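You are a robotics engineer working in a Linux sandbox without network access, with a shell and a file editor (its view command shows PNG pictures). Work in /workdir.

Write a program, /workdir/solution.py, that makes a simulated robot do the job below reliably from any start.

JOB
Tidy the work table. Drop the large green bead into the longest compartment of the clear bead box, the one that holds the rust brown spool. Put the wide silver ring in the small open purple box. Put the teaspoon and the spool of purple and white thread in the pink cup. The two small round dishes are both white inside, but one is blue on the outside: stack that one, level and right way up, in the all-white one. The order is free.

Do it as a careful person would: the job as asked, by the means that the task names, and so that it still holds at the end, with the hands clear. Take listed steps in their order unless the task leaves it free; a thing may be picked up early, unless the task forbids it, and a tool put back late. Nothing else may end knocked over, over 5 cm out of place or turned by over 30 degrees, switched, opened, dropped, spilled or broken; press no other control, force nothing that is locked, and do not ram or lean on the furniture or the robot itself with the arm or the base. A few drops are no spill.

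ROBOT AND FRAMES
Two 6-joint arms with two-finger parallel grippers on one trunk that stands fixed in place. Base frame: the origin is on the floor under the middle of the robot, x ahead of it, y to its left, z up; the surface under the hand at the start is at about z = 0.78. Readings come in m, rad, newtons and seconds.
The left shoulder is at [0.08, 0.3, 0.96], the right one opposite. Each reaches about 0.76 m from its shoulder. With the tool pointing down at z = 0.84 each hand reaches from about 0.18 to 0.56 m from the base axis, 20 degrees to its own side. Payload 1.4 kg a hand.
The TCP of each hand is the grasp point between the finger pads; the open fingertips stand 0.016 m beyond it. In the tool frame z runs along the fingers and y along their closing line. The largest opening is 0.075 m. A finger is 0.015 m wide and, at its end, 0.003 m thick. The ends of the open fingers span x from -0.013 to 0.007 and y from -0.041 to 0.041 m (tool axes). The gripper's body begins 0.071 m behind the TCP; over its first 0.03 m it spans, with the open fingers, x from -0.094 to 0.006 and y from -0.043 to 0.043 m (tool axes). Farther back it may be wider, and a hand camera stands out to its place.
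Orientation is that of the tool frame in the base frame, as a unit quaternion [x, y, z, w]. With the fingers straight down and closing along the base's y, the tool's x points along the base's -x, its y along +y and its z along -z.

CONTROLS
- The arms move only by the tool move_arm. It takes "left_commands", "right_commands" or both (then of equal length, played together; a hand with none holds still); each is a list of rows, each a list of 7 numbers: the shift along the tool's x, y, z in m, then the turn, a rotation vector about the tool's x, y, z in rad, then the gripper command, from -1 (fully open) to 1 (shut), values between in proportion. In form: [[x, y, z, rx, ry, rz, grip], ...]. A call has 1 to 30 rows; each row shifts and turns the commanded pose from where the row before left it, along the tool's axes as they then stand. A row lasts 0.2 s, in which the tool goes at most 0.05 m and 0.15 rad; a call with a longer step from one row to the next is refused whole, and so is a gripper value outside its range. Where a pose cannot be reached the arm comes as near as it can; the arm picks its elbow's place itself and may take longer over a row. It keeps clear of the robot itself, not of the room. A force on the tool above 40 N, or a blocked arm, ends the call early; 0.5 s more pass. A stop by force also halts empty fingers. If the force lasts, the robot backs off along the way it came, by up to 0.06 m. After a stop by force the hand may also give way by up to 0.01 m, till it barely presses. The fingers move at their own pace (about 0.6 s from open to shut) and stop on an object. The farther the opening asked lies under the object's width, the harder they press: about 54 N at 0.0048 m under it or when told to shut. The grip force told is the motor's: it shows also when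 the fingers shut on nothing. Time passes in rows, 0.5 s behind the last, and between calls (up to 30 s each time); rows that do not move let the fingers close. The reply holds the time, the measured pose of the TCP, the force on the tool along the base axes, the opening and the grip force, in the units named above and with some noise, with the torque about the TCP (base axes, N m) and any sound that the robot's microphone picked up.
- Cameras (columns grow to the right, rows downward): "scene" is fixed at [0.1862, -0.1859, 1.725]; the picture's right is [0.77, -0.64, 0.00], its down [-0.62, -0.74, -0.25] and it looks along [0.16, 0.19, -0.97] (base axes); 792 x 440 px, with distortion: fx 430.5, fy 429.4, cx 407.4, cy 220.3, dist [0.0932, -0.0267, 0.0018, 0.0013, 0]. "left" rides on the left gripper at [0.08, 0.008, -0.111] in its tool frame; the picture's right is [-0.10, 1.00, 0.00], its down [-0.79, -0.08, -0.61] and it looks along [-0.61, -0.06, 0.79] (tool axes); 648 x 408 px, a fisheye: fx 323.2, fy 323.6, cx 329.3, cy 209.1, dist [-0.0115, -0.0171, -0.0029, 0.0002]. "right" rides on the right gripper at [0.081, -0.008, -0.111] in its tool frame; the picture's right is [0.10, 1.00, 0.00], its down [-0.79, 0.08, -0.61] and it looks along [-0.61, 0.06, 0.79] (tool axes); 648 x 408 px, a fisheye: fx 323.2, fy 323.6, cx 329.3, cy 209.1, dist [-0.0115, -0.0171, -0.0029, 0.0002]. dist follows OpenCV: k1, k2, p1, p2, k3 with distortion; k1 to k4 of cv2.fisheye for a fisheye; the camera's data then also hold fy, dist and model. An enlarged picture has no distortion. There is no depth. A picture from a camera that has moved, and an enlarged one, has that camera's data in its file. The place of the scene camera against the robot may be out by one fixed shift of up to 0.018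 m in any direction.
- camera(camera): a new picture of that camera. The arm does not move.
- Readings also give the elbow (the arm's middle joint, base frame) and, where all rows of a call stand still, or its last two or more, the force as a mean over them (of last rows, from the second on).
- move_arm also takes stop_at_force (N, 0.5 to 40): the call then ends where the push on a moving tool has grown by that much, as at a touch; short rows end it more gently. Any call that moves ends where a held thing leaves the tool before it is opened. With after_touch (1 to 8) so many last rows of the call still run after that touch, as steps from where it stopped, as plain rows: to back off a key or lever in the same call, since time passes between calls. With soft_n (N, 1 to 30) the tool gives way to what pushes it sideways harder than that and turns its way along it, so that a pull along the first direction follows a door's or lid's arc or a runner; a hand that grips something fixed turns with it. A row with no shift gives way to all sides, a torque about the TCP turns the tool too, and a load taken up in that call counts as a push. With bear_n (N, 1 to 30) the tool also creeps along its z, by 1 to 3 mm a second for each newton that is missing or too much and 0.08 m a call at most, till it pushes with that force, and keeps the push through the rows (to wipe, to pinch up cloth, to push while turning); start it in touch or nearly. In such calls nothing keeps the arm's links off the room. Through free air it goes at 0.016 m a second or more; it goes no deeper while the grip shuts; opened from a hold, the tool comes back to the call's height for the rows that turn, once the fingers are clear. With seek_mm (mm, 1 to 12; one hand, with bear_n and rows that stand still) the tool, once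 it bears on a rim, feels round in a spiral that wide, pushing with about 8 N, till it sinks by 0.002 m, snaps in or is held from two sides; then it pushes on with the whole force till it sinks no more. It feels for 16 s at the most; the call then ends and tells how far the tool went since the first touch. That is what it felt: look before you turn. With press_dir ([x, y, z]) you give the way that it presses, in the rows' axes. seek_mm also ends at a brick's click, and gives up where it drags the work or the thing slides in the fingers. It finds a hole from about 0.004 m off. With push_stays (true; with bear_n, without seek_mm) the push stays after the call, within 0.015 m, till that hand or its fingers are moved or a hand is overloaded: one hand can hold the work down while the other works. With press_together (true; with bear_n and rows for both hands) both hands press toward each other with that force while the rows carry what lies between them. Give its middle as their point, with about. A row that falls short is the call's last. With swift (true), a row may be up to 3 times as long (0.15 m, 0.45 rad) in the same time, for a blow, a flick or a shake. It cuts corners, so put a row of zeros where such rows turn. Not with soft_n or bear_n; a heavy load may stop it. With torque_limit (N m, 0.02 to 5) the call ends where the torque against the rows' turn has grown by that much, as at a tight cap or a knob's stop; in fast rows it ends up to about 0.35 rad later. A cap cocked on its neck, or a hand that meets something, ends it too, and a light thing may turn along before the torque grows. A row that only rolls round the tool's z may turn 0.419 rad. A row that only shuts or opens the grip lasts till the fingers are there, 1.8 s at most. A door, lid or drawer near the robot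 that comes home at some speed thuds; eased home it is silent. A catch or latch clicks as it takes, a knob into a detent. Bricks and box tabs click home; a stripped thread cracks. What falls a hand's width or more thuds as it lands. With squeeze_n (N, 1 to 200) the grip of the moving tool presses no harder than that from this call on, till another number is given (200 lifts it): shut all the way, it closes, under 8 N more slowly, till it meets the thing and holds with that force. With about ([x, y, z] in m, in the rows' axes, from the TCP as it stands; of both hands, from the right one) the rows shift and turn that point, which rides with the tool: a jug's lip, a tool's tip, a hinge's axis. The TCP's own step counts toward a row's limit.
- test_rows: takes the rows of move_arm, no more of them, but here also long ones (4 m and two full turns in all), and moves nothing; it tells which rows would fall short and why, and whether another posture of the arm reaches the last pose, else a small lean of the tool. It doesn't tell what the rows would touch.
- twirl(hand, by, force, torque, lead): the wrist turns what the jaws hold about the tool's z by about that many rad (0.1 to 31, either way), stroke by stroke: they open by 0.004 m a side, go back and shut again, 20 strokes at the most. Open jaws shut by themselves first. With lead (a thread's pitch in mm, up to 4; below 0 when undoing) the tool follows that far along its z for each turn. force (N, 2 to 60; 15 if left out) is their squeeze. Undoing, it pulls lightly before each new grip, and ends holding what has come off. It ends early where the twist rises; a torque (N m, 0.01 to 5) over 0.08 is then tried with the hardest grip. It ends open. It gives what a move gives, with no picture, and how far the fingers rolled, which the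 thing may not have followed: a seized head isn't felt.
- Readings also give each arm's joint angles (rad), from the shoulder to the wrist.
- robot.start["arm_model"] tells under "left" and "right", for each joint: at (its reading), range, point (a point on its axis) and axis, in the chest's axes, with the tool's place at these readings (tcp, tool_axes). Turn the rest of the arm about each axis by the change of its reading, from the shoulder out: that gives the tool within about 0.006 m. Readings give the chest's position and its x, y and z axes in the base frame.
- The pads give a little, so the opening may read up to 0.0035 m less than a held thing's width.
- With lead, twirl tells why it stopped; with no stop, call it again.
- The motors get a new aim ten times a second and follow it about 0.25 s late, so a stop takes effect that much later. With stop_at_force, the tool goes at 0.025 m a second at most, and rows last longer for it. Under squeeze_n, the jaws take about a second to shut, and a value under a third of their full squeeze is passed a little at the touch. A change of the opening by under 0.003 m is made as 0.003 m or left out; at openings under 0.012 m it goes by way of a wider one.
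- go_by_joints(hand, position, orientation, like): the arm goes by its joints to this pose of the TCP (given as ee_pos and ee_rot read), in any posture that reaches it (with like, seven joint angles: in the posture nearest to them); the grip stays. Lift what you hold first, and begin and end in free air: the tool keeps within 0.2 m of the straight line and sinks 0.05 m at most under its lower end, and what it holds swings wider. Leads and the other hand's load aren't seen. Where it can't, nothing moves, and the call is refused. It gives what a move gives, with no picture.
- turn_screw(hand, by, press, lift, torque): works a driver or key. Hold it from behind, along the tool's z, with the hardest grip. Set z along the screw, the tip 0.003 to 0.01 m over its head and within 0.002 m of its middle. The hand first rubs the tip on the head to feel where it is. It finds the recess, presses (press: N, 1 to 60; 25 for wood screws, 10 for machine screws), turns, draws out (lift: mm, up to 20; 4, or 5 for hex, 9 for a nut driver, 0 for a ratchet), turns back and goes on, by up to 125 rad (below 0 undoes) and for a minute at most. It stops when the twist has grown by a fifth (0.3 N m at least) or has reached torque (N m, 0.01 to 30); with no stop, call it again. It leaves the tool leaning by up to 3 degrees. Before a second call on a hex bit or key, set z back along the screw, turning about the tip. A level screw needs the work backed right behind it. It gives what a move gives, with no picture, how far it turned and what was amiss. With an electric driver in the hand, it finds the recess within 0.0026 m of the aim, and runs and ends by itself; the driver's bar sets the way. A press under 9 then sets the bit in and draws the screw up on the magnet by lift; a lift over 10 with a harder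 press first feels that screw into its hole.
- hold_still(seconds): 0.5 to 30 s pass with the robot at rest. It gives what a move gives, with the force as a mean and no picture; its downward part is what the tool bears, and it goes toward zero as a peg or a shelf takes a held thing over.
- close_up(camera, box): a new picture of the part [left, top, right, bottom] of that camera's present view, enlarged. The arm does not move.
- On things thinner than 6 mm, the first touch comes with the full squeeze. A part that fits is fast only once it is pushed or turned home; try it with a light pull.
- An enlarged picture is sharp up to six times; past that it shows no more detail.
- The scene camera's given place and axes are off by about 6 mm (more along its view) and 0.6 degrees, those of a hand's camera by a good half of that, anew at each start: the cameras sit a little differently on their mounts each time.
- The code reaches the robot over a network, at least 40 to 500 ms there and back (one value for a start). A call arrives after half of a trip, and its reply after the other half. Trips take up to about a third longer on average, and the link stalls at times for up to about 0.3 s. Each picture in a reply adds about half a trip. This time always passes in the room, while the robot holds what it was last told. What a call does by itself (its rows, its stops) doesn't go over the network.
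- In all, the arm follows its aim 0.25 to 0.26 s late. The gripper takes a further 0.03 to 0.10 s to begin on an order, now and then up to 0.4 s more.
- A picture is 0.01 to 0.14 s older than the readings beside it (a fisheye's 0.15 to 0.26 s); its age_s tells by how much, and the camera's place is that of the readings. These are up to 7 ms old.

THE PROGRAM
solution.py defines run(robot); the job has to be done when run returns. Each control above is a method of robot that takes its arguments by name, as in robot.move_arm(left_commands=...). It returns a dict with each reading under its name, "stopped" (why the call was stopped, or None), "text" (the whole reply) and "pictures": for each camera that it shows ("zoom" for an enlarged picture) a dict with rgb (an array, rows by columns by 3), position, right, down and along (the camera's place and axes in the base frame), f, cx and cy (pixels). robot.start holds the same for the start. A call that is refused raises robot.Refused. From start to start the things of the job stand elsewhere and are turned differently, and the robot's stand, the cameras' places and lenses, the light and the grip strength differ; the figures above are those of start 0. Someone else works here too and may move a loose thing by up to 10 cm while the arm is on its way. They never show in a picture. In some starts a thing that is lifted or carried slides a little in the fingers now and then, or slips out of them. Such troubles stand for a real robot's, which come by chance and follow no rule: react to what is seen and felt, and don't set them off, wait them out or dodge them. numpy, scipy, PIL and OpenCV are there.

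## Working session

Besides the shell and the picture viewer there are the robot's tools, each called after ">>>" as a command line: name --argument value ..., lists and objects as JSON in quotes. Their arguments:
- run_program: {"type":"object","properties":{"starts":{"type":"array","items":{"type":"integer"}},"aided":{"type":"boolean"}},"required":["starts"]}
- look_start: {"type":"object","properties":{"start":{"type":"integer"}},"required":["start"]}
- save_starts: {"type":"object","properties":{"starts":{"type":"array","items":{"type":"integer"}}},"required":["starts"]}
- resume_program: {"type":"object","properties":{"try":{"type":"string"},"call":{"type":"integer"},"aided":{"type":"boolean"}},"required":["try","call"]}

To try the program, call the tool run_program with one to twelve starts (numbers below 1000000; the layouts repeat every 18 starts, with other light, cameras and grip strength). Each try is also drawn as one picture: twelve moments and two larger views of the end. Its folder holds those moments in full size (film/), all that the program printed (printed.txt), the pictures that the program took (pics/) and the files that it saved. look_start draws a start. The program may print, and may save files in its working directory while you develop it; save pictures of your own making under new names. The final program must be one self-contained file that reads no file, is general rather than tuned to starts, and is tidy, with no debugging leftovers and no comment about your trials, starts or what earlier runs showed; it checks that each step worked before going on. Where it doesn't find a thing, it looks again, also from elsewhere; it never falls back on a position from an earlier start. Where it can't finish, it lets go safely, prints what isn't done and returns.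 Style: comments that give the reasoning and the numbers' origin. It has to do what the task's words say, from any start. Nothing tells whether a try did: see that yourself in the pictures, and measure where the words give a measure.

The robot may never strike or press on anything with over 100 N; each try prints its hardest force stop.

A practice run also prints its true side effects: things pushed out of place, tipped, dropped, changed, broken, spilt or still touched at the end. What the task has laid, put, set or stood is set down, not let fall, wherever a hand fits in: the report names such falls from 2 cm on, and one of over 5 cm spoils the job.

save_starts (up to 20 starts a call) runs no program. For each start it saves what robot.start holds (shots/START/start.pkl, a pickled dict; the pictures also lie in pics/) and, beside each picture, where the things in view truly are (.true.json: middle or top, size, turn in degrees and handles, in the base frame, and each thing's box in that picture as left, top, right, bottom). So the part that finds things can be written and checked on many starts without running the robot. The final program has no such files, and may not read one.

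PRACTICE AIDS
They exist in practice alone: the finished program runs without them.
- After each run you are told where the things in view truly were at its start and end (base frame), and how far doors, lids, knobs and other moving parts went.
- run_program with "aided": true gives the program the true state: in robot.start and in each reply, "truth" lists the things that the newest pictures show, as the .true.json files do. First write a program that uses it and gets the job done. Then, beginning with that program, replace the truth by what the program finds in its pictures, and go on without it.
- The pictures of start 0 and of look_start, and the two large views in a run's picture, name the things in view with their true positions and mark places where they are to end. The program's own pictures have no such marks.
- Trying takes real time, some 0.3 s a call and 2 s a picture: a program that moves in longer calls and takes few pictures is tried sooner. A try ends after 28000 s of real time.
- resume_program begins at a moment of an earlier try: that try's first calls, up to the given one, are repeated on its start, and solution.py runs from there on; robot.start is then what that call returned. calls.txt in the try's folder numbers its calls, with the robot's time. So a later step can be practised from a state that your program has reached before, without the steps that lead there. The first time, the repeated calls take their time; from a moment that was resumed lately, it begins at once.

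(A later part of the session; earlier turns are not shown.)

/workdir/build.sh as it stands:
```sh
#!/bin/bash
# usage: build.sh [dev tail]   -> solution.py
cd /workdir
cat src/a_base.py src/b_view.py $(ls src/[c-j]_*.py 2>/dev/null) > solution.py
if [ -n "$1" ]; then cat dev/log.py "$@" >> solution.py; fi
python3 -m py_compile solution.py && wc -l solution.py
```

View /tmp/s1.png

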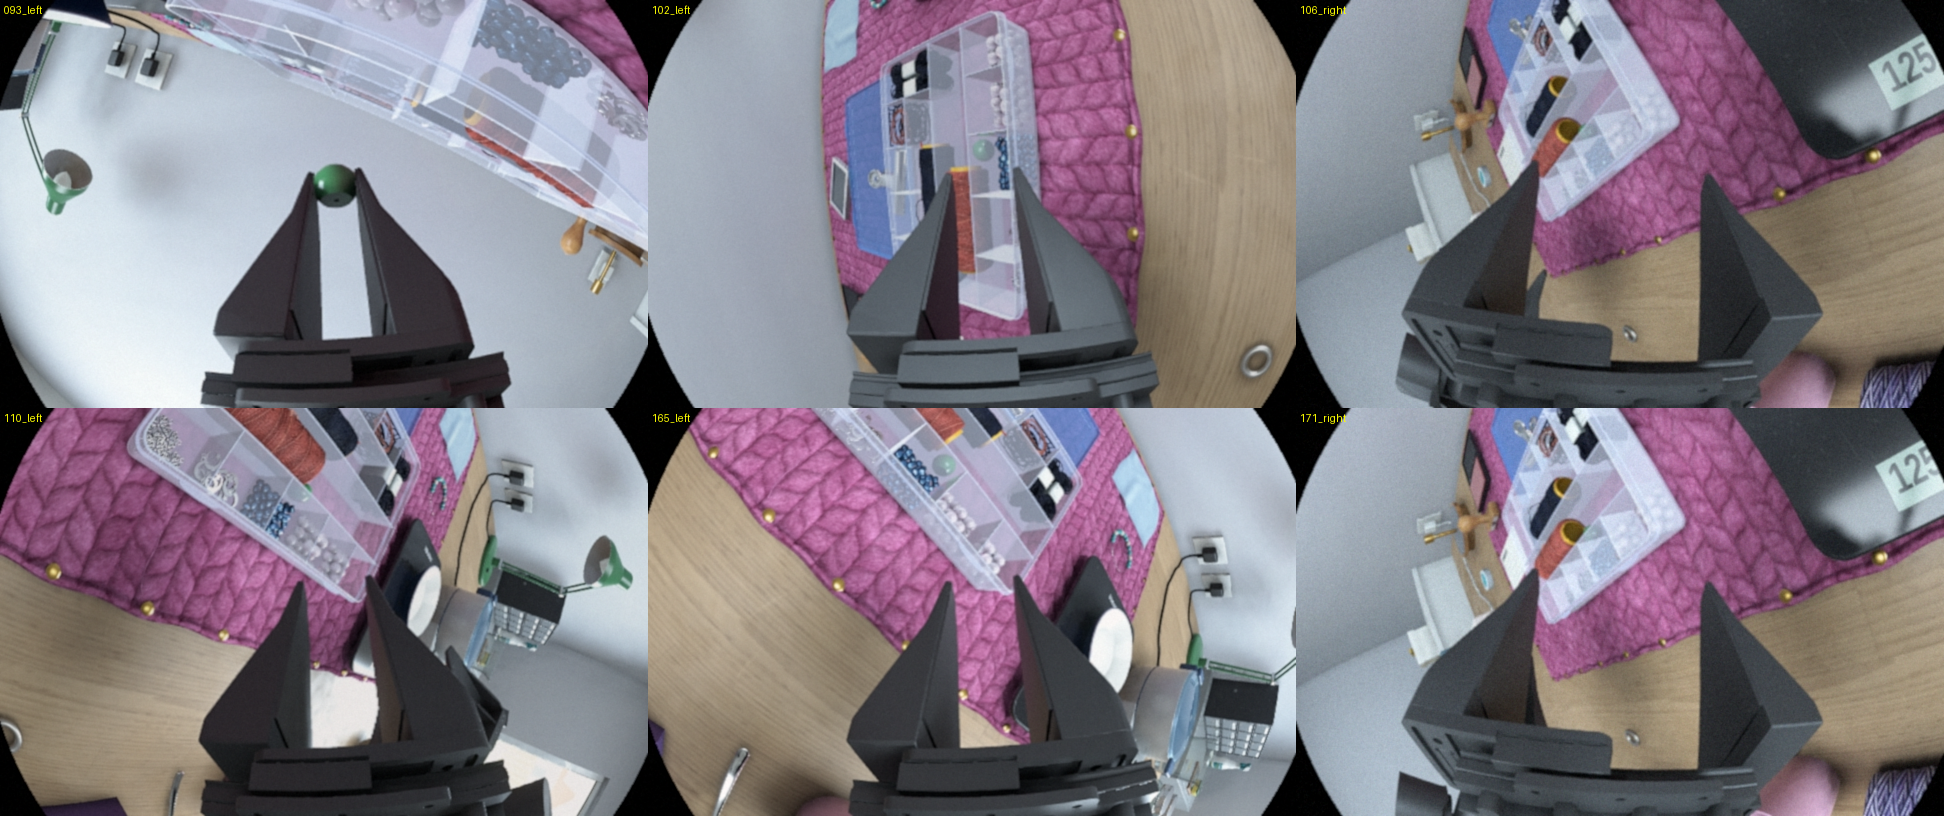

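```bash
cd /workdir && cat dev/log.py dev/full.py tv.sh off.py ed.py; sed -n 366,556p solution.py
```

```text
# ---- development only
import pickle, time, traceback
LOG = []
class Logged:
    def __init__(s, robot):
        s._r = robot; s.start = robot.start; s.Refused = robot.Refused; s.n = 0; s.truth = {}
        s.note_truth(robot.start)
        LOG.append(('start', 0, {}, s.strip(robot.start)))
    def note_truth(s, r):
        t = r.get('truth')
        if t:
            for k in (t['things'] if isinstance(t, dict) and 'things' in t else t):
                if isinstance(k, dict): s.truth[k['name']] = k
    def strip(s, r):
        d = {k: v for k, v in r.items() if k not in ('pictures',)}
        d['pictures'] = {c: {k: v for k, v in p.items() if k != 'rgb'} for c, p in r.get('pictures', {}).items()}
        return d
    def __getattr__(s, name):
        f = getattr(s._r, name)
        def call(**kw):
            r = f(**kw); s.n += 1; s.note_truth(r)
            LOG.append((name, s.n, kw, s.strip(r)))
            return r
        return call
def note(*a):
    LOG.append(('note', 0, {}, a))
def dev_run(robot, body):
    R = Logged(robot); t0 = time.process_time()
    try: body(R)
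    except Exception: print(traceback.format_exc()[-900:])
    finally:
        pickle.dump(LOG, open('log.pkl', 'wb')); print('calls', R.n, 'cpu %.0f' % (time.process_time() - t0))
TRACE = open('trace.txt', 'w')
NAMES={'large green ceramic bead':'bead','wide silver ring':'ring','flat bracelet box':'purple box','long cell of the bead box':'bead box','bead spoon':'spoon','weighing cup':'cup','spool of purple and white waxed thread':'spool','dish for finished pieces':'blue dish','trinket dish':'white dish'}
DEV = {}
def tr(*a):
    R = DEV['R']; t = next((l[3]['t'] for l in LOG[::-1] if l[0] != 'note' and 't' in l[3]), 0)
    pics = sum(l[0] == 'camera' for l in LOG)
    print('%3d p%d %5.1f' % (R.n, pics, t), *a, file=TRACE, flush=True)
def mm(v): return '(' + ' '.join('%.1f' % (1000 * x) for x in v) + ')'
def vs_truth(th):
    T = {NAMES.get(k): v for k, v in DEV['R'].truth.items()}
    p = th.at(np.array([0, CELL_Y, 0])) if th.name == 'bead box' else th.middle
    s = '%s %s c%.2f s%.2f' % (th.name, p.round(3), th.contrast, th.seen)
    if th.name in T:
        t = T[th.name]; P = th.shape.period
        s += ' err' + mm(p - np.array(t.get('centre') or t['top']))
        if P: s += ' %.0f' % np.degrees((heading_of(th.axes[:, 0]) - rad(t['yaw']) + P / 2) % P - P / 2)
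    return s
def wrap_fn(owner, name, after=None, before=None):
    f = owner[name] if isinstance(owner, dict) else getattr(owner, name)
    def g(*a, **k):
        if before: before(*a, **k)
        t0 = time.process_time()
        try: r = f(*a, **k)
        except Setback as e:
            if not getattr(e, 'told', 0): tr('SETBACK in', name, e); e.told = 1
            raise
        DEV['dt'] = time.process_time() - t0
        if after: after(r, *a, **k)
        return r
    if isinstance(owner, dict): owner[name] = g
    else: setattr(owner, name, g)
def posetext(tcp, axes):
    z = axes[:, 2]
    return '%s h%d t%d camz%+.0f' % (tcp.round(3), np.degrees(heading_of(z)), np.degrees(np.arccos(np.clip(-z[2], -1, 1))), 1000 * (axes @ CAMERA_SEAT)[2])
def snap(bench):
    return dict(things={n: (t.position, t.axes) for n, t in bench.things.items()},
                held={a.name: (a.held.name, a.held.position, a.held.axes) for a in bench.arms if a.held})
def after_survey(r, b):
    for th in b.things.values(): tr('survey', vs_truth(th))
    pickle.dump(dict(cal=[(a.offsets, a.mount, a.kin.shift) for a in b.arms], slabs=[s and vars(s) for s in (b.mat, b.scale)], clutter=b.clutter.astype(np.float32), **snap(b)), open('bench.pkl', 'wb'))
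G = globals()
wrap_fn(Bench, '__init__', lambda r, b, robot: DEV.update(B=b))
wrap_fn(Bench, 'survey', after_survey)
wrap_fn(Bench, 'follow_up', lambda r, b, n, *a, **k: tr('follow_up', r, vs_truth(b.things[n]) if n in b.things else n))
wrap_fn(Bench, 'find_again', lambda r, b, n: tr('found', r, vs_truth(b.things[n]) if n in b.things else n), lambda b, n, *a: tr('find_again', n))
wrap_fn(Bench, 'travel', lambda r, b, a, g, *x: r or tr('NO WAY', a.name, posetext(*a.kin.pose(g))))
wrap_fn(Arm, 'look', lambda r, a: a.grain and (note('play', r.play), tr('  look', a.name[0], mm(a.pose[0] - a.kin.pose(a.read_angles + a.offsets)[0]))), lambda a: note('state', snap(DEV['B'])))
wrap_fn(Arm, 'advance', lambda r, a, *x, **k: tr('  adv' if r else 'BLOCKED', a.name[0], mm(a.miss), 'lead', mm(a.kin.pose(a.command)[0] - a.kin.pose(a.aim)[0]), 'z%.4f' % a.pose[0][2], 'F', np.round(a.readings[a.name + '_ft_force'])))
wrap_fn(Arm, 'allows', lambda r, a, p: r or tr('DISALLOWED', a.name, posetext(*a.kin.pose(p[-1])), LOG[-1][3].get('text', '')[:200].replace(chr(10), ' ')))
wrap_fn(Arm, 'set_opening', lambda r, a, *x, **k: tr('  opening', a.name[0], x, a.opening, a.readings[a.name + '_grip_force'], a.pose[0].round(4)))
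wrap_fn(G, 'plan_grasp', lambda r, b, j, *a: tr('GRASP' if not any(x.held for x in b.arms) else '  prospect', j.name, '%.0f' % r[0], r[1] and r[1].name, r[1] and posetext(r[2].tcps, r[2].axes), 'cpu%.0f' % DEV['dt']))
def after_place(r, b, arm, j, held, *a):
    if arm.held is held and r[1] is not None:
        th = held.out_of(r[1].tcps, r[1].axes)
        tr('PLACE', j.name, '%.0f' % r[0], posetext(r[1].tcps, r[1].axes), 'low%.3f' % th.at(th.shape.points)[:, 2].min(), 'held', mm(held.middle), held.axes[:, 0].round(2), held.axes[:, 2].round(2), 'c%.2f' % held.contrast, 'open', arm.opening, vs_truth(arm.carried()).split('err')[-1])
wrap_fn(G, 'plan_place', after_place)
wrap_fn(G, 'is_done', lambda r, b, j, *a: tr('DONE', j.name, r, vs_truth(b.things[j.name]) if j.name in b.things else ''))
for n_ in ('take', 'put', 'lay_down', 'close_in'): wrap_fn(G, n_)
_run = run
def run(robot):
    def body(R):
        DEV['R'] = R; _run(R)
    dev_run(robot, body)

def before_let_go(bench, arm, *a):
    if DEV['R'].truth: DEV['R'].camera(camera=arm.name)
    th = arm.carried()
    tr('RELEASE', vs_truth(th), 'low%.3f' % th.at(th.shape.points)[:, 2].min(), 'tilt', DEV['R'].truth.get({v: k for k, v in NAMES.items()}[th.name], {}).get('tilt'))
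wrap_fn(G, 'let_go', None, before_let_go)
def in_hand_after(r, j, b, arm, v, beside):
    if r is not None: tr('HOLD', 'moved %.1f' % (1000 * apart(arm.carried(), r)), 'turn %.1f' % np.degrees(np.linalg.norm(turn_between(arm.carried().axes, r.axes))), vs_truth(r), 'tilt %.0f' % np.degrees(np.arccos(r.axes[2, 2])), DEV['R'].truth.get({v: k for k, v in NAMES.items()}[r.name], {}).get('tilt'))
    elif j.name != 'spoon' or len(beside) > 2: tr('HOLD unseen', j.name)
for c_ in (DishJob, SpoolJob, SpoonJob): wrap_fn(c_, 'in_hand', in_hand_after)
wrap_fn(Bench, 'notice_changes', lambda r, b, *a: [tr('NOTICED', vs_truth(t)) for n, t in b.things.items() if t is not DEV['nb'].get(n)], lambda b, *a: DEV.update(nb=dict(b.things)))
wrap_fn(Bench, 'cup_has_fallen', lambda r, b: tr('cup fallen?', r))
#!/bin/bash
f=runs/$1/trace.txt
[ -f $f ] || f=$(ls runs/$1*/trace.txt | head -1)
sed -n "/${2:-GRASP}/,/${3:-zzzz}/p" $f | grep -v -E "  adv|  look|  opening . \\(0.0[0-7][0-9]|${X:-zzzz}" | cut -c1-${W:-170}
"""offline: load a logged run and rebuild arms/views"""
import pickle, glob, sys, time, cv2, numpy as np
from mont import mont
def source():
    return ''.join(open(f).read() for f in sorted(glob.glob('/workdir/src/[a-j]_*.py')))
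exec(compile(source(),'sol','exec'))
NAMES={'large green ceramic bead':'bead','wide silver ring':'ring','flat bracelet box':'box','long cell of the bead box':'cell','bead spoon':'spoon','weighing cup':'cup','spool of purple and white waxed thread':'spool','dish for finished pieces':'blue','trinket dish':'white'}
class Fake:
    class Refused(Exception): pass
    def __init__(s,st): s.start=st
def truth_of(r):
    t=r.get('truth') or []
    if isinstance(t,dict): t=t.get('things',t)
    return {NAMES.get(k['name'],k['name']):k for k in t}
def load_run(d,limit=None):
    log=pickle.load(open(d+'/log.pkl','rb')); rd=dict(log[0][3]); rb=Fake(log[0][3])
    arms={n:Arm(rb,n,rd) for n in('left','right')}; views=[]; T=truth_of(log[0][3])
    files=sorted((f for f in glob.glob(d+'/pics/*.png') if not f.split('/')[-1].startswith('000') and not f.endswith('scene.png') and not f.endswith('zoom.png')),key=lambda f:int(f.split('/')[-1].split('_')[0]))
    k=0
    for name,n,kw,r in log[1:]:
        if name=='note': continue
        if name=='camera':
            c=kw['camera']
            if c=='scene': continue
            p=dict(r['pictures'][c]); p['rgb']=cv2.imread(files[k])[...,::-1].copy()
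            v=View(arms[c],p); v.file=files[k]; v.n=n; k+=1; T.update(truth_of(r)); v.truth=dict(T); views.append(v)
            if limit and k>=limit: break
        elif name in('move_arm','hold_still'): rd.update(r)
    return log,list(arms.values()),views,T
def pos(t): return np.array(t.get('centre') or t['top'])
def bgr(v): return np.ascontiguousarray(v.rgb[...,::-1])

def calibrated(d):
    import os
    log,arms,views,T=load_run(d,22); f=d+'/cal.pkl'
    if not os.path.exists(f):
        calibrate(arms,views); pickle.dump(([(a.offsets,a.mount,a.kin.shift) for a in arms],[v.play for v in views]),open(f,'wb'))
    A,P=pickle.load(open(f,'rb'))
    for a,x in zip(arms,A): a.offsets,a.mount,a.kin.shift=x
    for v,p in zip(views,P): v.play=p; v.place()
    return log,arms,views,T
PAL=dict(wood=(60,110,140),white=(255,255,255),green=(0,255,0),pink=(190,160,255),mat=(160,0,160),rust=(0,60,255),purple=(200,0,80),spool=(255,200,0),navy=(255,0,0),yellow=(0,255,255),black=(40,40,40))
def classpic(v):
    return (np.clip(sum(v.colour(k)[...,None]*np.float32(c) for k,c in PAL.items()),0,255)*v.clear[...,None]).astype(np.uint8)

TN={'bead':'bead','ring':'ring','purple box':'box','cup':'cup','spool':'spool','spoon':'spoon','white dish':'white','blue dish':'blue','bead box':'cell'}
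def err(th,T):
    t=T[TN[th.name]]; p=th.at(np.array([0,CELL_Y,0])) if th.name=='bead box' else th.middle
    e=(p-pos(t))*1000; e[2]=(th.position[2]-(t['foot_top_z'][0] if 'foot_top_z' in t else .784))*1000
    P=th.shape.period; dy=np.degrees((heading_of(th.axes[:,0])-rad(t['yaw'])+P/2)%P-P/2) if P else 0
    return '(%.1f %.1f %.1f|%.0f c%.2f s%.2f)'%(*e,dy,th.contrast,th.seen)
def draw(v,things,im=None):
    im=bgr(v) if im is None else im
    for th in things:
        for c in th.shape.layers:
            for s_,o in th.outlines(v,c): cv2.polylines(im,[np.round(o*8).astype(np.int32)],True,(0,0,255),1,cv2.LINE_AA,3)
    return im

def bench_of(d):
    log,arms,views,T=calibrated(d); B=Bench(arms[0].robot); B.arms=arms
    for a in arms:
        q=posture(a,*PARKED); a.aim=q-a.zeros; a.readings[a.name+'_joint angles']=np.insert(a.aim,2,0)
    B.take_stock(views)
    return B,views,T
def clutter_pic(B):
    h=(B.clutter<0).sum(2); im=cv2.applyColorMap((h*20).clip(0,255).astype(np.uint8),cv2.COLORMAP_JET); im[h==0]=255
    im=cv2.resize(im,None,fx=6,fy=6,interpolation=cv2.INTER_NEAREST)
    for th in B.things.values():
        p=(th.at(th.shape.points)[:,:2]-REACH_LOW)/VOXEL*6+3; cv2.polylines(im,[cv2.convexHull(p[:,::-1].astype(np.int32))],True,(0,0,0))
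    return im

def replay(d,first=22,only=None):
    """bench with the run's calibration; views[k] (k = picture number p) carry .things/.held/.truth as they were"""
    log=pickle.load(open(d+'/log.pkl','rb')); S=pickle.load(open(d+'/bench.pkl','rb')); B=Bench(Fake(log[0][3])); rd=B.arms[0].readings
    arms={a.name:a for a in B.arms}
    for a,x in zip(B.arms,S['cal']): a.offsets,a.mount,a.kin.shift=x
    B.mat,B.scale=[mkslab(x) for x in S.get('slabs',(None,None))]; B.clutter=S['clutter']; B.things={n:Thing(n,*v) for n,v in S['things'].items()}
    files=sorted((f for f in glob.glob(d+'/pics/*.png') if not f.split('/')[-1].startswith('000') and not f.endswith('scene.png') and not f.endswith('zoom.png')),key=lambda f:int(f.split('/')[-1].split('_')[0]))
    k=0; views={}; T=truth_of(log[0][3]); st=None
    for name,n,kw,r in log[1:]:
        if name=='note':
            if r[0]=='state': st=r[1]
            if r[0]=='play' and k in views:
                v=views[k]; v.play=r[1]; v.place(); v.arm.play=r[1]; v.held={x[0]:Thing(*x).out_of(*arms[a].pose) for a,x in st['held'].items()}
            if r[0]=='play': arms[c].play=r[1]
        elif name=='camera':
            c=kw['camera']; T.update(truth_of(r)); k+=1
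            if (k>first and (only is None or k in only)) or arms[c].wood is None:
                p=dict(r['pictures'][c]); p['rgb']=cv2.imread(files[k-1])[...,::-1].copy()
                v=View(arms[c],p); v.file=files[k-1]; v.n=n; v.k=k; v.truth=dict(T)
                v.things={n:Thing(n,*x) for n,x in st['things'].items()}
                v.held={x[0]:Thing(*x).out_of(*arms[a].pose) for a,x in st['held'].items()}
                v.held_own={x[0]:(arms[a],arms[a].pose,Thing(*x)) for a,x in st['held'].items()}
                v.readings=dict(rd)
                if k>first: views[k]=v
        elif name in('move_arm','hold_still'): rd.update(r)
    return B,views
def crop(im,c,h=100,s=2):
    x,y=map(int,c); im=cv2.copyMakeBorder(im,h,h,h,h,0); x=min(max(x,0),im.shape[1]-2*h); y=min(max(y,0),im.shape[0]-2*h)
    return cv2.resize(im[y:y+2*h,x:x+2*h],None,fx=s,fy=s,interpolation=cv2.INTER_CUBIC)

def mkslab(x):
    if x is None: return None
    s=Slab.__new__(Slab); s.__dict__.update(x); return s

def parked_bench(d):
    B,V=replay(d,0,[])
    for a in B.arms:
        a.play=np.zeros(6); q=posture(a,*PARKED); a.aim=a.command=q-a.zeros; a.readings[a.name+'_joint angles']=np.insert(a.aim,2,0)
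    B.first_things=list(B.things.values())
    return B
def sub(f,a,b,n=1):
    f='/workdir/'+f; s=open(f).read(); assert s.count(a)==n,(f,a,s.count(a)); open(f,'w').write(s.replace(a,b))
def between(f,a,b,new):
    f='/workdir/'+f; s=open(f).read(); i=s.index(a); j=s.index(b,i) if b else len(s); open(f,'w').write(s[:i]+new+s[j:])


def as_bytes(image):
    return (np.clip(image, 0, 1) * 255 + 0.5).astype(np.uint8)


def widened(mask, pixels):
    return cv2.dilate(mask, np.ones((2 * pixels + 1, 2 * pixels + 1), np.uint8))


def above_surround(image, clear):
    steps = np.clip(image * clear * 100 + 128, 0, 255).astype(np.uint8)
    return image - (cv2.medianBlur(steps, 81).astype(np.float32) - 127.5) / 100


def camera_pose(arm, angles, seat_position, seat_axes):
    """True place and axes (right, down, along as columns) of a hand's camera, and of its tool."""
    tcp, tool = arm.kin.pose(angles + arm.offsets)
    return tcp + apply(tool, seat_position + arm.mount[3:]), tool @ turn(arm.mount[:3]) @ seat_axes, tcp, tool


class View:
    """One picture of a hand's fisheye camera, with the place it was taken from."""

    def __init__(self, arm, picture):
        self.arm, self.rgb = arm, picture["rgb"]
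        self.focal = np.float32([picture["f"], picture["fy"]])
        self.middle = np.float32([picture["cx"], picture["cy"]])
        self.lens = np.float32([*picture["dist"][::-1], 1.0])
        self.angles, self.opening = arm.read_angles, arm.opening
        tcp, tool = arm.kin.pose(self.angles)
        self.seat = ((picture["position"] - tcp + arm.kin.shift) @ tool,
                     tool.T @ np.array([picture["right"], picture["down"], picture["along"]]).T)
        # What bending and backlash add in this picture: till the grain tells, as much as earlier on the same way in.
        self.play = arm.play if arm.way_back else np.zeros(6)
        self.place()
        smooth = self.smooth()
        hue, saturation, value = cv2.split(cv2.cvtColor(smooth, cv2.COLOR_RGB2HSV))
        wood = self.clear & (hue > 20) & (hue < 55) & (saturation > 0.1) & (saturation < 0.4) & (value > 70)
        if wood.sum() > 4000 or arm.wood is None:
            arm.wood = np.median(smooth[wood if wood.any() else self.clear], 0)
        self.wood = arm.wood
        self.classes = {}           # for each colour a picture of bytes, to spare memory

    def smooth(self):
        return cv2.GaussianBlur(self.rgb.astype(np.float32), (0, 0), 0.8) + 8

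    def tint_and_light(self):
        """Each pixel's tint (log red and log blue over green) and log brightness, with
        the wood as zero: that takes out the camera's cast and exposure."""
        logs = np.log(self.smooth() / self.wood)
        return logs[..., ::2] - logs[..., 1:2], logs.mean(2)

    def colour(self, name):
        """For each pixel how surely it is of this colour, from 0 to 1."""
        if name not in self.classes:
            self.classes = {**self.classify(), **self.classes}
        return self.classes[name] / np.float32(255)

    def classify(self):
        tint, light = self.tint_and_light()
        weights = {key: sum(np.exp(-((tint - np.float32(one)) ** 2).sum(2) / (2 * 0.07 ** 2)) for one in tints)
                   for key, tints in TINTS.items()}
        total = sum(weights.values()) + 1e-12
        share = {key: weight / total for key, weight in weights.items()}
        grey, lit = share.pop("grey"), np.clip((light + 0.75) / 0.3, 0, 1)
        # Bare metal has no colour of its own; it is paler or brighter than what lies round it.
        paler = tint @ np.float32([-0.58, 0.81])
        shine = above_surround(paler, self.clear) / 0.2 + np.maximum(above_surround(light, self.clear), 0) / 0.6
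        # On purple or on the mat, all that is grey stands out.
        ground = share["purple"] + share["mat"]
        shine = np.maximum(shine, ground - above_surround(ground, self.clear))
        share.update(white=grey * lit, black=(grey + share["navy"]) * (1 - lit),
                     silver=np.clip(shine, 0, 1) * (grey + share["wood"]),
                     spool=share.pop("thread") + share["yellow"])       # its core is yellow
        # Through the clear box shows whatever it holds; dark and blue lie both in it and beside it.
        share["clear"] = 1 - share["mat"] - share["wood"] - np.maximum(share["navy"], share["black"]) / 2
        return {key: as_bytes(image) for key, image in share.items()}

    def take_changes_for(self, colour, earlier):
        """Let this colour be whatever differs from all these earlier views from the same stand.
        Shadows change the light alone, and over wide patches."""
        tint, light = self.tint_and_light()
        change = np.min([np.hypot(np.linalg.norm(tint - old_tint, axis=2) / 0.12,
                                  above_surround(light - old_light, self.clear) / 0.2)
                         for old_tint, old_light in map(View.tint_and_light, earlier)], 0)
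        self.classes[colour] = as_bytes(change - 0.15)

    def place(self):
        """Work out the true poses by what is known of the arm's errors now."""
        self.position, self.axes, self.tcp, self.tool = camera_pose(self.arm, self.angles + self.play, *self.seat)
        self.clear = self.clear_of_hand()

    def towards(self, points):
        return points - self.position.astype(points.dtype)      # large grids stay in single precision

    def pixels(self, points):
        return self.pixels_of_rays(self.towards(points) @ self.axes.astype(points.dtype))

    def pixels_of_rays(self, rays):
        side = np.hypot(rays[..., 0], rays[..., 1]) + 1e-9
        angle = np.minimum(np.arctan2(side, rays[..., 2]), 1.5)
        scale = angle * np.polyval(self.lens, angle ** 2) / side
        return self.middle + self.focal * rays[..., :2] * scale[..., None]

    def from_tool(self, points):
        return self.tcp + points @ self.tool.T

    def clear_of_hand(self):
        """The pixels that show neither the hand itself nor the lens's black corners."""
        rows, columns = self.rgb.shape[:2]
        clear = np.zeros((rows, columns), np.uint8)
        cv2.circle(clear, tuple(map(int, self.middle)), int(self.focal[0]) - 3, 1, -1)
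        body = [np.stack(grid([-0.097, 0.008], [y, y + 0.025], [-0.055, -0.08, -0.1, -0.15]), -1)
                for y in np.arange(-0.075, 0.07, 0.025)]
        return clear.astype(bool) & ~self.covered([self.from_tool(part) for part in finger_slices(self.opening) + body])

    def covered(self, parts):
        """The pixels that show these convex parts, and three more all round."""
        mask = np.zeros(self.rgb.shape[:2], np.uint8)
        for part in parts:
            cv2.fillConvexPoly(mask, cv2.convexHull(self.pixels(part).astype(np.int32)), 1)
        return widened(mask, 3) > 0

    def telling(self, others):
        """How much each pixel tells: nothing where it shows the hand or one of these known things."""
        weight = self.clear.astype(np.float32)
        for other in others:
            for colour in other.shape.layers:
                weight *= 1 - other.silhouette(self, colour) * self.colour(colour)
        return weight

    def sample(self, image, points):
        """The values of an image of this view where these points (a 2-D array of them) show."""
        return cv2.remap(image, self.pixels(points).astype(np.float32), None, cv2.INTER_LINEAR)

    def sharpness(self, points):
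        """About how many pixels show a square millimetre of a level surface at these points."""
        rays = self.towards(points)
        return -rays[..., 2] / np.linalg.norm(rays, axis=-1) ** 3 * (self.focal[0] / 1000) ** 2

    def sees(self, points):
        return self.sample(self.clear.astype(np.float32), points) > 0.99


def meet_plane(origin, rays, height):
    return origin + rays * ((height - origin[..., 2]) / np.minimum(rays[..., 2], -0.05))[..., None]


def plane_points(low, high, step, height):
    """A level grid of points; its first index runs along x, its second along y."""
    x, y = np.meshgrid(*[np.arange(low[k], high[k], step).astype(np.float32) for k in (0, 1)], indexing="ij")
    return np.stack([x, y, np.full_like(x, height)], -1)


def overhead(views, colour, points, others):
    """The views' mean for a colour at these points; a sharper view counts more."""
    total, shares = 0, 0.5
    for view in views:
        share = view.sample(view.telling(others), points) * view.sharpness(points)
        total, shares = total + view.sample(view.colour(colour), points) * share, shares + share
    return (total / shares).astype(np.float32)


# ------------------------------------------------------------------ calibrating

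REACH_LOW, REACH_HIGH = (0.15, -0.6), (0.9, 0.6)    # the part of the table within reach


def fingertip_pixels(views):
    """Where the two open fingertips show. They stay put and dark in all pictures
    of a hand while what lies behind them changes."""
    view = views[0]
    image = np.percentile([v.rgb.max(2) for v in views], 70, axis=0).astype(np.float32)
    tips = []
    for expected in view.pixels(view.from_tool(TIP_MARKS)):
        # The mount's error of some 3 mm moves a tip by up to 25 pixels.
        corner = np.round(expected).astype(int) - 30
        patch = cv2.resize(image[corner[1]:corner[1] + 70, corner[0]:corner[0] + 60], None,
                           fx=4, fy=4, interpolation=cv2.INTER_CUBIC)
        dark = patch < (np.median(patch[:30]) + np.percentile(patch[-30:], 10)) / 2
        _, labels, stats, _ = cv2.connectedComponentsWithStats(dark.astype(np.uint8))
        rows, columns = np.nonzero(labels == 1 + np.argmax(stats[1:, cv2.CC_STAT_AREA]))
        end = rows < rows.min() + 10
        tips.append(corner + (np.array([columns[end].mean(), rows.min() - 0.5]) - 1.5) / 4)
    return np.array(tips)


# The corners of the open fingertips that stand highest in the picture.
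TIP_MARKS = np.array([[FINGER_FRONT, y, TIP] for y in (-0.0392, 0.0392)])
```

```bash
cd /workdir && ./build.sh dev/full.py
```

```text
2288 solution.py
```

>>> run_program --starts '[313,314,323]' --aided true

```text
start 313: the program ran to its end; ended at 424 s after 270 calls; force stops 0; side effects: none; picture: runs/040_start313/film.png
truly, at the start (base frame, m): large green ceramic bead middle [0.592, 0.144, 0.787], turned 160.0 degrees; long cell of the bead box top [0.76, 0.2, 0.786], turned -90.0 degrees; wide silver ring middle [0.515, 0.29, 0.783], turned 28.0 degrees; flat bracelet box middle [0.5, 0.206, 0.793], turned 108.0 degrees; bead spoon middle [0.364, 0.226, 0.787], turned 94.0 degrees; weighing cup middle [0.423, 0.039, 0.818], turned 104.0 degrees; spool of purple and white waxed thread middle [0.537, -0.048, 0.799], turned -37.0 degrees; dish for finished pieces middle [0.758, -0.085, 0.814], turned -90.0 degrees; trinket dish middle [0.497, -0.232, 0.792], turned 66.0 degrees; start key of the ultrasonic cleaner middle [0.683, -0.29, 0.831], slid to -0.0 (shut 0.0, open 0.002); lid middle [0.665, -0.44, 0.874], turned -90.0 degrees; jar of wooden beads middle [0.665, -0.44, 0.829], turned -90.0 degrees; bead scale tare button middle [0.654, -0.14, 0.803], slid to -0.0 (shut 0.0, open 0.002); silver flower link middle [0.709, 0.299, 0.789], turned -114.0 degrees; silver flower link middle [0.719, 0.295, 0.788], turned -70.0 degrees; silver flower link middle [0.722, 0.306, 0.788], turned -42.0 degrees
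truly, at the end (base frame, m): large green ceramic bead middle [0.767, 0.106, 0.793], turned 155.0 degrees; long cell of the bead box top [0.76, 0.2, 0.786], turned -90.0 degrees; wide silver ring middle [0.499, 0.204, 0.786], turned -152.0 degrees; flat bracelet box middle [0.5, 0.206, 0.793], turned 108.0 degrees; bead spoon middle [0.418, 0.011, 0.853], turned 81.0 degrees; weighing cup middle [0.423, 0.039, 0.818], turned 104.0 degrees; spool of purple and white waxed thread middle [0.425, 0.04, 0.829], turned 92.0 degrees; dish for finished pieces middle [0.501, -0.233, 0.803], turned -100.0 degrees; trinket dish middle [0.497, -0.232, 0.792], turned 66.0 degrees; lid middle [0.665, -0.535, 0.874], turned -90.0 degrees; lid middle [0.665, -0.44, 0.874], turned -90.0 degrees; jar of turquoise glass beads middle [0.665, -0.535, 0.829], turned -90.0 degrees; jar of wooden beads middle [0.665, -0.44, 0.829], turned -90.0 degrees
truly, parts that move: start key of the ultrasonic cleaner slides from 0 (shut) to 2 (open) mm: -0 at the start, -0 to -0 on the way, -0 at the end; bead scale tare button slides from 0 (shut) to 2 (open) mm: -0 at the start, -0 to -0 on the way, -0 at the end; lid of the ultrasonic cleaner turns from 0 (shut) to 102 (open) degrees: -0 at the start, -0 to -0 on the way, -0 at the end
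Setback with the blue dish: it is not seen to rest in the white dish.
The bead is in the bead box.
The ring is in the purple box.
The blue dish is in the white dish.
The spool is in the cup.
The spoon is in the cup.
calls 270 cpu 66

start 314: the program ran to its end; ended at 550 s after 312 calls; force stops 0; side effects: none; picture: runs/040_start314/film.png
truly, at the start (base frame, m): large green ceramic bead middle [0.456, 0.15, 0.787], turned -104.0 degrees; long cell of the bead box top [0.71, 0.05, 0.786], turned -90.0 degrees; wide silver ring middle [0.449, 0.286, 0.783], turned 88.0 degrees; flat bracelet box middle [0.366, 0.165, 0.793], turned -30.0 degrees; bead spoon middle [0.454, -0.008, 0.787], turned -157.0 degrees; weighing cup middle [0.455, -0.184, 0.818], turned -174.0 degrees; spool of purple and white waxed thread middle [0.318, -0.095, 0.799], turned -86.0 degrees; dish for finished pieces middle [0.708, -0.235, 0.814], turned -90.0 degrees; trinket dish middle [0.452, -0.351, 0.792], turned 107.0 degrees; bead scale tare button middle [0.604, -0.29, 0.803], slid to -0.0 (shut 0.0, open 0.002); start key of the ultrasonic cleaner middle [0.633, -0.44, 0.831], slid to -0.0 (shut 0.0, open 0.002); bead scale middle [0.69, -0.235, 0.793], turned -90.0 degrees; silver flower link middle [0.659, 0.149, 0.789], turned -114.0 degrees; start key of the UV lamp middle [0.665, 0.475, 0.869], slid to -0.0 (shut 0.0, open 0.002); silver flower link middle [0.658, 0.135, 0.787], turned -48.0 degrees; silver flower link middle [0.672, 0.156, 0.788], turned -42.0 degrees
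truly, at the end (base frame, m): large green ceramic bead middle [0.705, -0.054, 0.795], turned 80.0 degrees; long cell of the bead box top [0.71, 0.05, 0.786], turned -90.0 degrees; wide silver ring middle [0.377, 0.224, 0.786], turned -108.0 degrees; flat bracelet box middle [0.379, 0.224, 0.793], turned -30.0 degrees; bead spoon middle [0.47, -0.217, 0.85], turned 111.0 degrees; weighing cup middle [0.455, -0.184, 0.818], turned -174.0 degrees; spool of purple and white waxed thread middle [0.452, -0.179, 0.829], turned -157.0 degrees; dish for finished pieces middle [0.455, -0.352, 0.803], turned -114.0 degrees; trinket dish middle [0.451, -0.351, 0.792], turned 106.0 degrees; brass bangle middle [0.43, 0.65, 0.784], turned -90.0 degrees; start key of the ultrasonic cleaner middle [0.633, -0.44, 0.831], slid to -0.0 (shut 0.0, open 0.002); mould of pink resin gel middle [0.605, 0.65, 0.788], turned -90.0 degrees; start key of the UV lamp middle [0.665, 0.475, 0.869], slid to -0.0 (shut 0.0, open 0.002); tray of the UV lamp middle [0.665, 0.515, 0.802], slid to 0.0 (shut 0.0, open 0.092)
truly, parts that move: bead scale tare button slides from 0 (shut) to 2 (open) mm: -0 at the start, -0 to -0 on the way, -0 at the end; start key of the ultrasonic cleaner slides from 0 (shut) to 2 (open) mm: -0 at the start, -0 to -0 on the way, -0 at the end; start key of the UV lamp slides from 0 (shut) to 2 (open) mm: -0 at the start, -0 to -0 on the way, -0 at the end; lid of the ultrasonic cleaner turns from 0 (shut) to 102 (open) degrees: -0 at the start, -0 to -0 on the way, -0 at the end; tray of the UV lamp slides from 0 (shut) to 92 (open) mm: 0 at the start, 0 to 0 on the way, 0 at the end
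Setback with the spoon: the spoon is not where it was.
The bead is in the bead box.
The ring is in the purple box.
The blue dish is in the white dish.
The spool is in the cup.
The spoon is in the cup.
calls 312 cpu 75

start 323: the program ran to its end; ended at 536 s after 294 calls; force stops 0; side effects: none; picture: runs/040_start323/film.png
truly, at the start (base frame, m): large green ceramic bead middle [0.557, 0.214, 0.787], turned 175.0 degrees; long cell of the bead box top [0.76, 0.1, 0.786], turned -90.0 degrees; wide silver ring middle [0.508, 0.235, 0.783], turned 111.0 degrees; flat bracelet box middle [0.405, 0.16, 0.793], turned 103.0 degrees; bead spoon middle [0.419, 0.067, 0.787], turned 180.0 degrees; weighing cup middle [0.461, -0.023, 0.818], turned -165.0 degrees; spool of purple and white waxed thread middle [0.459, -0.134, 0.799], turned 87.0 degrees; dish for finished pieces middle [0.758, -0.185, 0.814], turned -90.0 degrees; trinket dish middle [0.474, -0.33, 0.792], turned 62.0 degrees; bead scale tare button middle [0.654, -0.24, 0.803], slid to -0.0 (shut 0.0, open 0.002); start key of the ultrasonic cleaner middle [0.683, -0.39, 0.831], slid to -0.0 (shut 0.0, open 0.002); silver flower link middle [0.709, 0.199, 0.789], turned -114.0 degrees; silver flower link middle [0.708, 0.185, 0.787], turned -48.0 degrees; silver flower link middle [0.722, 0.206, 0.788], turned -42.0 degrees; silver flower link middle [0.719, 0.195, 0.788], turned -70.0 degrees; lid middle [0.665, -0.54, 0.874], turned -90.0 degrees
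truly, at the end (base frame, m): large green ceramic bead middle [0.753, 0.039, 0.795], turned -97.0 degrees; long cell of the bead box top [0.76, 0.1, 0.786], turned -90.0 degrees; wide silver ring middle [0.403, 0.163, 0.786], turned 141.0 degrees; flat bracelet box middle [0.405, 0.16, 0.793], turned 103.0 degrees; bead spoon middle [0.482, -0.049, 0.85], turned 126.0 degrees; weighing cup middle [0.459, -0.02, 0.818], turned -166.0 degrees; spool of purple and white waxed thread middle [0.453, -0.015, 0.829], turned 99.0 degrees; dish for finished pieces middle [0.477, -0.333, 0.803], turned -132.0 degrees; trinket dish middle [0.473, -0.331, 0.792], turned 59.0 degrees; brass bangle middle [0.48, 0.7, 0.784], turned -90.0 degrees; lid middle [0.665, -0.54, 0.874], turned -90.0 degrees; jar of wooden beads middle [0.665, -0.54, 0.829], turned -90.0 degrees; lid middle [0.665, -0.635, 0.874], turned -90.0 degrees
truly, parts that move: bead scale tare button slides from 0 (shut) to 2 (open) mm: -0 at the start, -0 to -0 on the way, -0 at the end; start key of the ultrasonic cleaner slides from 0 (shut) to 2 (open) mm: -0 at the start, -0 to -0 on the way, -0 at the end; lid of the ultrasonic cleaner turns from 0 (shut) to 102 (open) degrees: -0 at the start, -0 to -0 on the way, -0 at the end; start key of the UV lamp slides from 0 (shut) to 2 (open) mm: -0 at the start, -0 to -0 on the way, -0 at the end
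Setback with the bead: the bead is not where it was.
The bead is in the bead box.
The ring is in the purple box.
The blue dish is in the white dish.
The spool is in the cup.
The spoon is in the cup.
calls 294 cpu 68
```

```bash
cd /workdir && cp clean_037.py solution.py; sed -n 826,1045p solution.py
```

```text
}


class Thing:
    """A thing at a pose: its origin and its axes as columns."""

    def __init__(self, name, position, axes):
        self.name, self.shape, self.position, self.axes = name, SHAPES[name], position, axes
        self.contrast = self.seen = 0.0     # how well it matched, and how much of it was in sight

    def at(self, points):
        return self.position + points @ self.axes.T

    @property
    def middle(self):
        return self.at(self.shape.middle)

    @property
    def match(self):
        """Its contrast, less if only a part shows: a part of a look-alike matches all too easily."""
        return self.contrast * min(1, self.seen / 0.8)

    def own(self, points):
        return (points - self.position) @ self.axes

    def distance(self, points):
        return self.shape.distance(self.own(points))

    def into(self, tcp, axes):
        """This thing, posed in a tool's axes."""
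        return Thing(self.name, (self.position - tcp) @ axes, axes.T @ self.axes)

    def out_of(self, tcp, axes):
        """This thing, posed in a tool's axes, back in the base frame."""
        return Thing(self.name, tcp + axes @ self.position, axes @ self.axes)

    @property
    def level_ways(self):
        return ANY_WAY[[0, 1, 5] if self.shape.period else [0, 1]]

    def moved(self, shift, swing=(0, 0, 0)):
        """This thing shifted, and turned about its middle."""
        axes = turn(swing) @ self.axes
        return Thing(self.name, self.middle + shift - axes @ self.shape.middle, axes)

    def swung(self, pivot, swing):
        return Thing(self.name, pivot + turn(swing) @ (self.position - pivot), turn(swing) @ self.axes)

    def named(self, name):
        """Another shape in this thing's place."""
        return Thing(name, self.position, self.axes)

    def outlines(self, view, colour):
        return [(sign, cv2.convexHull(view.pixels(self.at(part)).astype(np.float32))[:, 0])
                for sign, part in self.shape.signed_parts(colour)]

    def silhouette(self, view, colour):
        mask = np.zeros(view.clear.shape, np.uint8)
        for sign, outline in self.outlines(view, colour):
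            cv2.fillConvexPoly(mask, np.round(outline * 8).astype(np.int32), int(sign > 0), shift=3)
        return mask


def stances(name):
    """The thing over the origin, in each way that it can come to rest."""
    lying = Thing(name, np.zeros(3), np.eye(3))
    return [lying, lying.moved((SPOOL_HALF - SPOOL_RADIUS) * UP, [0, -np.pi / 2, 0])] if name == "spool" else [lying]


def apart(a, b):
    """How far the points of a thing are from where they were, allowing for its symmetry."""
    return cdist(a.at(a.shape.points), b.at(b.shape.points)).min(1).max()


# ------------------------------------------------------------------ finding things

# A thing that is there shows a contrast of 0.55 to 0.95; look-alikes mostly under 0.5, and 0.6 at the most.
FAIR, SURE, CERTAIN = 0.4, 0.55, 0.68
RIM_SEEN = 0.45                     # a dish shows an edge round 0.7 to 0.95 of its rim, less behind the fingers
# The ways a fit may move a thing, each by a first step: shifts, then turns.
ANY_WAY = np.diag([0.003, 0.003, 0.003, 0.05, 0.05, 0.05])


def sum_inside(row_sums, outline):
    """The sum of an image inside a convex outline, from its running sums along the
    rows (Green's theorem). It changes smoothly with the outline, which a fit needs."""
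    closed = np.concatenate([outline, outline[:1]])
    marks = np.concatenate([[0], np.cumsum(np.linalg.norm(np.diff(closed, axis=0), axis=1))])
    at = np.linspace(0, marks[-1], 161)
    x, y = np.interp(at, marks, closed[:, 0]), np.interp(at, marks, closed[:, 1])
    return map_coordinates(row_sums, [(y[1:] + y[:-1]) / 2 + 1, (x[1:] + x[:-1]) / 2 + 0.5],
                           order=1, mode="nearest") @ np.diff(y)


def fit(thing, views, ways, others=()):
    return best_fit([thing], views, ways, others)


def best_fit(guesses, views, ways, others):
    """Move the best of the guesses in the given ways till its outlines best enclose its colours."""
    sums = [(view, colour, np.pad((2 * view.colour(colour) - 1) * view.telling(others), 1).cumsum(1))
            for view in views for colour in guesses[0].shape.layers]

    def match(trial):
        return sum(sign * sum_inside(row_sums, outline) for view, colour, row_sums in sums
                   for sign, outline in trial.outlines(view, colour))

    def cost(x):    # the first term holds back what the pictures do not tell
        return 0.5 * x @ x - match(thing.moved(*np.split(x @ ways, 2)))

    thing, x = max(guesses, key=match), np.zeros(len(ways))
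    for size in (1.5, 0.5):
        x = minimize(cost, x, method="Nelder-Mead", options={
            "initial_simplex": x + size * np.vstack([np.zeros(len(x)), np.eye(len(x))]),
            "xatol": 0.05, "fatol": 1.0, "maxfev": 60 * len(x)}).x
    return judged(thing.moved(*np.split(x @ ways, 2)), views, others)


def judged(thing, views, others=()):
    """Note how much more of its colour lies within the thing's outline than just outside."""
    contrasts = []
    for colour in thing.shape.layers:
        inside, round_it, seen = np.zeros(2), np.zeros(2), [0.0]
        for view in views:
            mask, weight = thing.silhouette(view, colour), view.telling(others)
            band = (widened(mask, 6) - widened(mask, 1)) * view.clear
            inside += (view.colour(colour) * weight * mask).sum(), (weight * mask).sum()
            round_it += (view.colour(colour) * weight * band).sum(), band.sum()
            area = sum(sign * cv2.contourArea(outline) for sign, outline in thing.outlines(view, colour))
            seen.append(min(1.0, (weight * mask).sum() / (area + 1)))
        contrasts.append((inside[0] / (inside[1] + 10) - round_it[0] / (round_it[1] + 10), max(seen)))
    thing.contrast, thing.seen = np.mean(contrasts, 0)
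    return thing


def best_views(thing, views):
    """The five views that show the most of a thing."""
    points = thing.at(thing.shape.points)[None]
    return sorted(views, key=lambda view: -view.sees(points).mean() ** 2 * view.sharpness(thing.middle))[:5]


def likely_places(stance, views, low, high, ground, others, count=3):
    """Where between the corners low and high a thing may stand so, at the heights that ground
    gives: the best matches of its outline from above with the mean of the views' colours."""
    shape = stance.shape
    step = 0.002 if shape.radius < 0.1 else 0.004
    half = int((shape.radius + 0.012) / step)
    points = plane_points(np.subtract(low, half * step), np.add(high, half * step), step, stance.middle[2])
    points[..., 2] += ground(points)
    maps = {colour: overhead(views, colour, points, others) for colour in shape.layers}
    best, headings, places = -np.inf, 0.0, []
    for heading in np.arange(0, shape.period + 1e-6, 0.006 / shape.radius):
        score = 0
        for colour in shape.layers:
            mask = np.zeros((2 * half + 1,) * 2, np.uint8)
            for sign, part in shape.signed_parts(colour):
                flat = (stance.at(part) @ turn(heading * UP).T)[:, 1::-1] / step + half
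                cv2.fillConvexPoly(mask, cv2.convexHull(np.round(flat * 8).astype(np.int32)), int(sign > 0), shift=3)
            band = widened(mask, 4) - mask
            template = (mask / mask.sum() - band / band.sum()).astype(np.float32)
            score += cv2.matchTemplate(maps[colour], template, cv2.TM_CCORR)
        best, headings = np.maximum(best, score), np.where(score > best, heading, headings)
    for _ in range(count):
        i, j = np.unravel_index(best.argmax(), best.shape)
        if best[i, j] < 0.1:
            break
        places.append(stance.moved(points[i + half, j + half] - stance.middle, headings[i, j] * UP))
        cv2.circle(best, (int(j), int(i)), int(shape.radius / step), 0, -1)
    return places


def candidates(name, views, low, high, ground, others, least=FAIR):
    """All matches of a thing standing on that ground that have the least contrast given, the best first."""
    found = [fit(guess, best_views(guess, views), guess.level_ways, others)
             for stance in stances(name) for guess in likely_places(stance, views, low, high, ground, others)]
    return sorted((thing for thing in found if thing.contrast > least and thing.seen > 0.4),
                  key=lambda thing: -thing.contrast)


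def rust_in_place(case, views):
    """Whether the bead box has stayed, by its rust brown spool. The box itself has too faint an outline for a view
    or two. From low down the walls hide up to three quarters of the spool, but what shows must be in its place."""
    area = inside = round_about = 0
    for view in views:
        place, rust = case.silhouette(view, "rust") * view.clear, view.colour("rust") * view.clear
        surround = view.covered([case.at(block_edges(RUST_MIDDLE, [0.1, 0.05, 0.002]))])
        area += place.sum()
        inside += (rust * place).sum()
        round_about += (rust * surround).sum()
    return inside > max(0.15 * area, 0.5 * round_about, 10)


def rim_pixels(view, middle):
    """Going outward from a dish's bright middle, the first steep fall in brightness on each line."""
    spokes = view.pixels(middle) + np.arange(10, 200)[:, None, None] * circle(1, 0, 120)[:, :2]
    light, clear = (cv2.remap(image, spokes.astype(np.float32), None, cv2.INTER_LINEAR)
                    for image in (view.tint_and_light()[1], view.clear.astype(np.float32)))
    fall = light[:-4] - light[4:]
    edge = (fall[:-1] > 0.1) & (fall[:-1] > fall[1:]) & np.minimum.accumulate(clear > 0.99)[5:]
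    return spokes[edge.argmax(0) + 2, np.arange(120)][edge.any(0)]


def fit_rim(dish, views):
    """Fit a dish's place and slant to the edge of its white inside, which stands out against glare and
    grey walls too. Its contrast is then the share of the rim in which such an edge was found."""
    def gaps(x):    # in pixels, from each edge point to the rim
        rim = dish.moved(*np.split(x @ ANY_WAY[:5], 2)).at(circle(DISH_RADIUS - 0.001, DISH_HEIGHT, 90))
        return np.concatenate([
            np.interp(heading_of(found - middle), heading_of(outline), np.hypot(*outline.T), period=2 * np.pi)
            - np.hypot(*(found - middle).T) for view, middle, found in zip(views, middles, edges)
            for outline in [view.pixels(rim) - middle]])

    middles = [view.pixels(dish.at(DISH_HEIGHT * UP)) for view in views]
    edges, x = [rim_pixels(view, dish.at(DISH_HEIGHT * UP)) for view in views], np.zeros(5)
    for noise in (8.0, 3.0, 1.0):
        x = least_squares(lambda x: np.append(softened(gaps(x)[:, None] / noise), 0.6 * x), x, max_nfev=20).x
    new = dish.moved(*np.split(x @ ANY_WAY[:5], 2))
    new.contrast = (np.abs(gaps(x)) < 1.5).sum() / (120 * len(views))
    return new
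```

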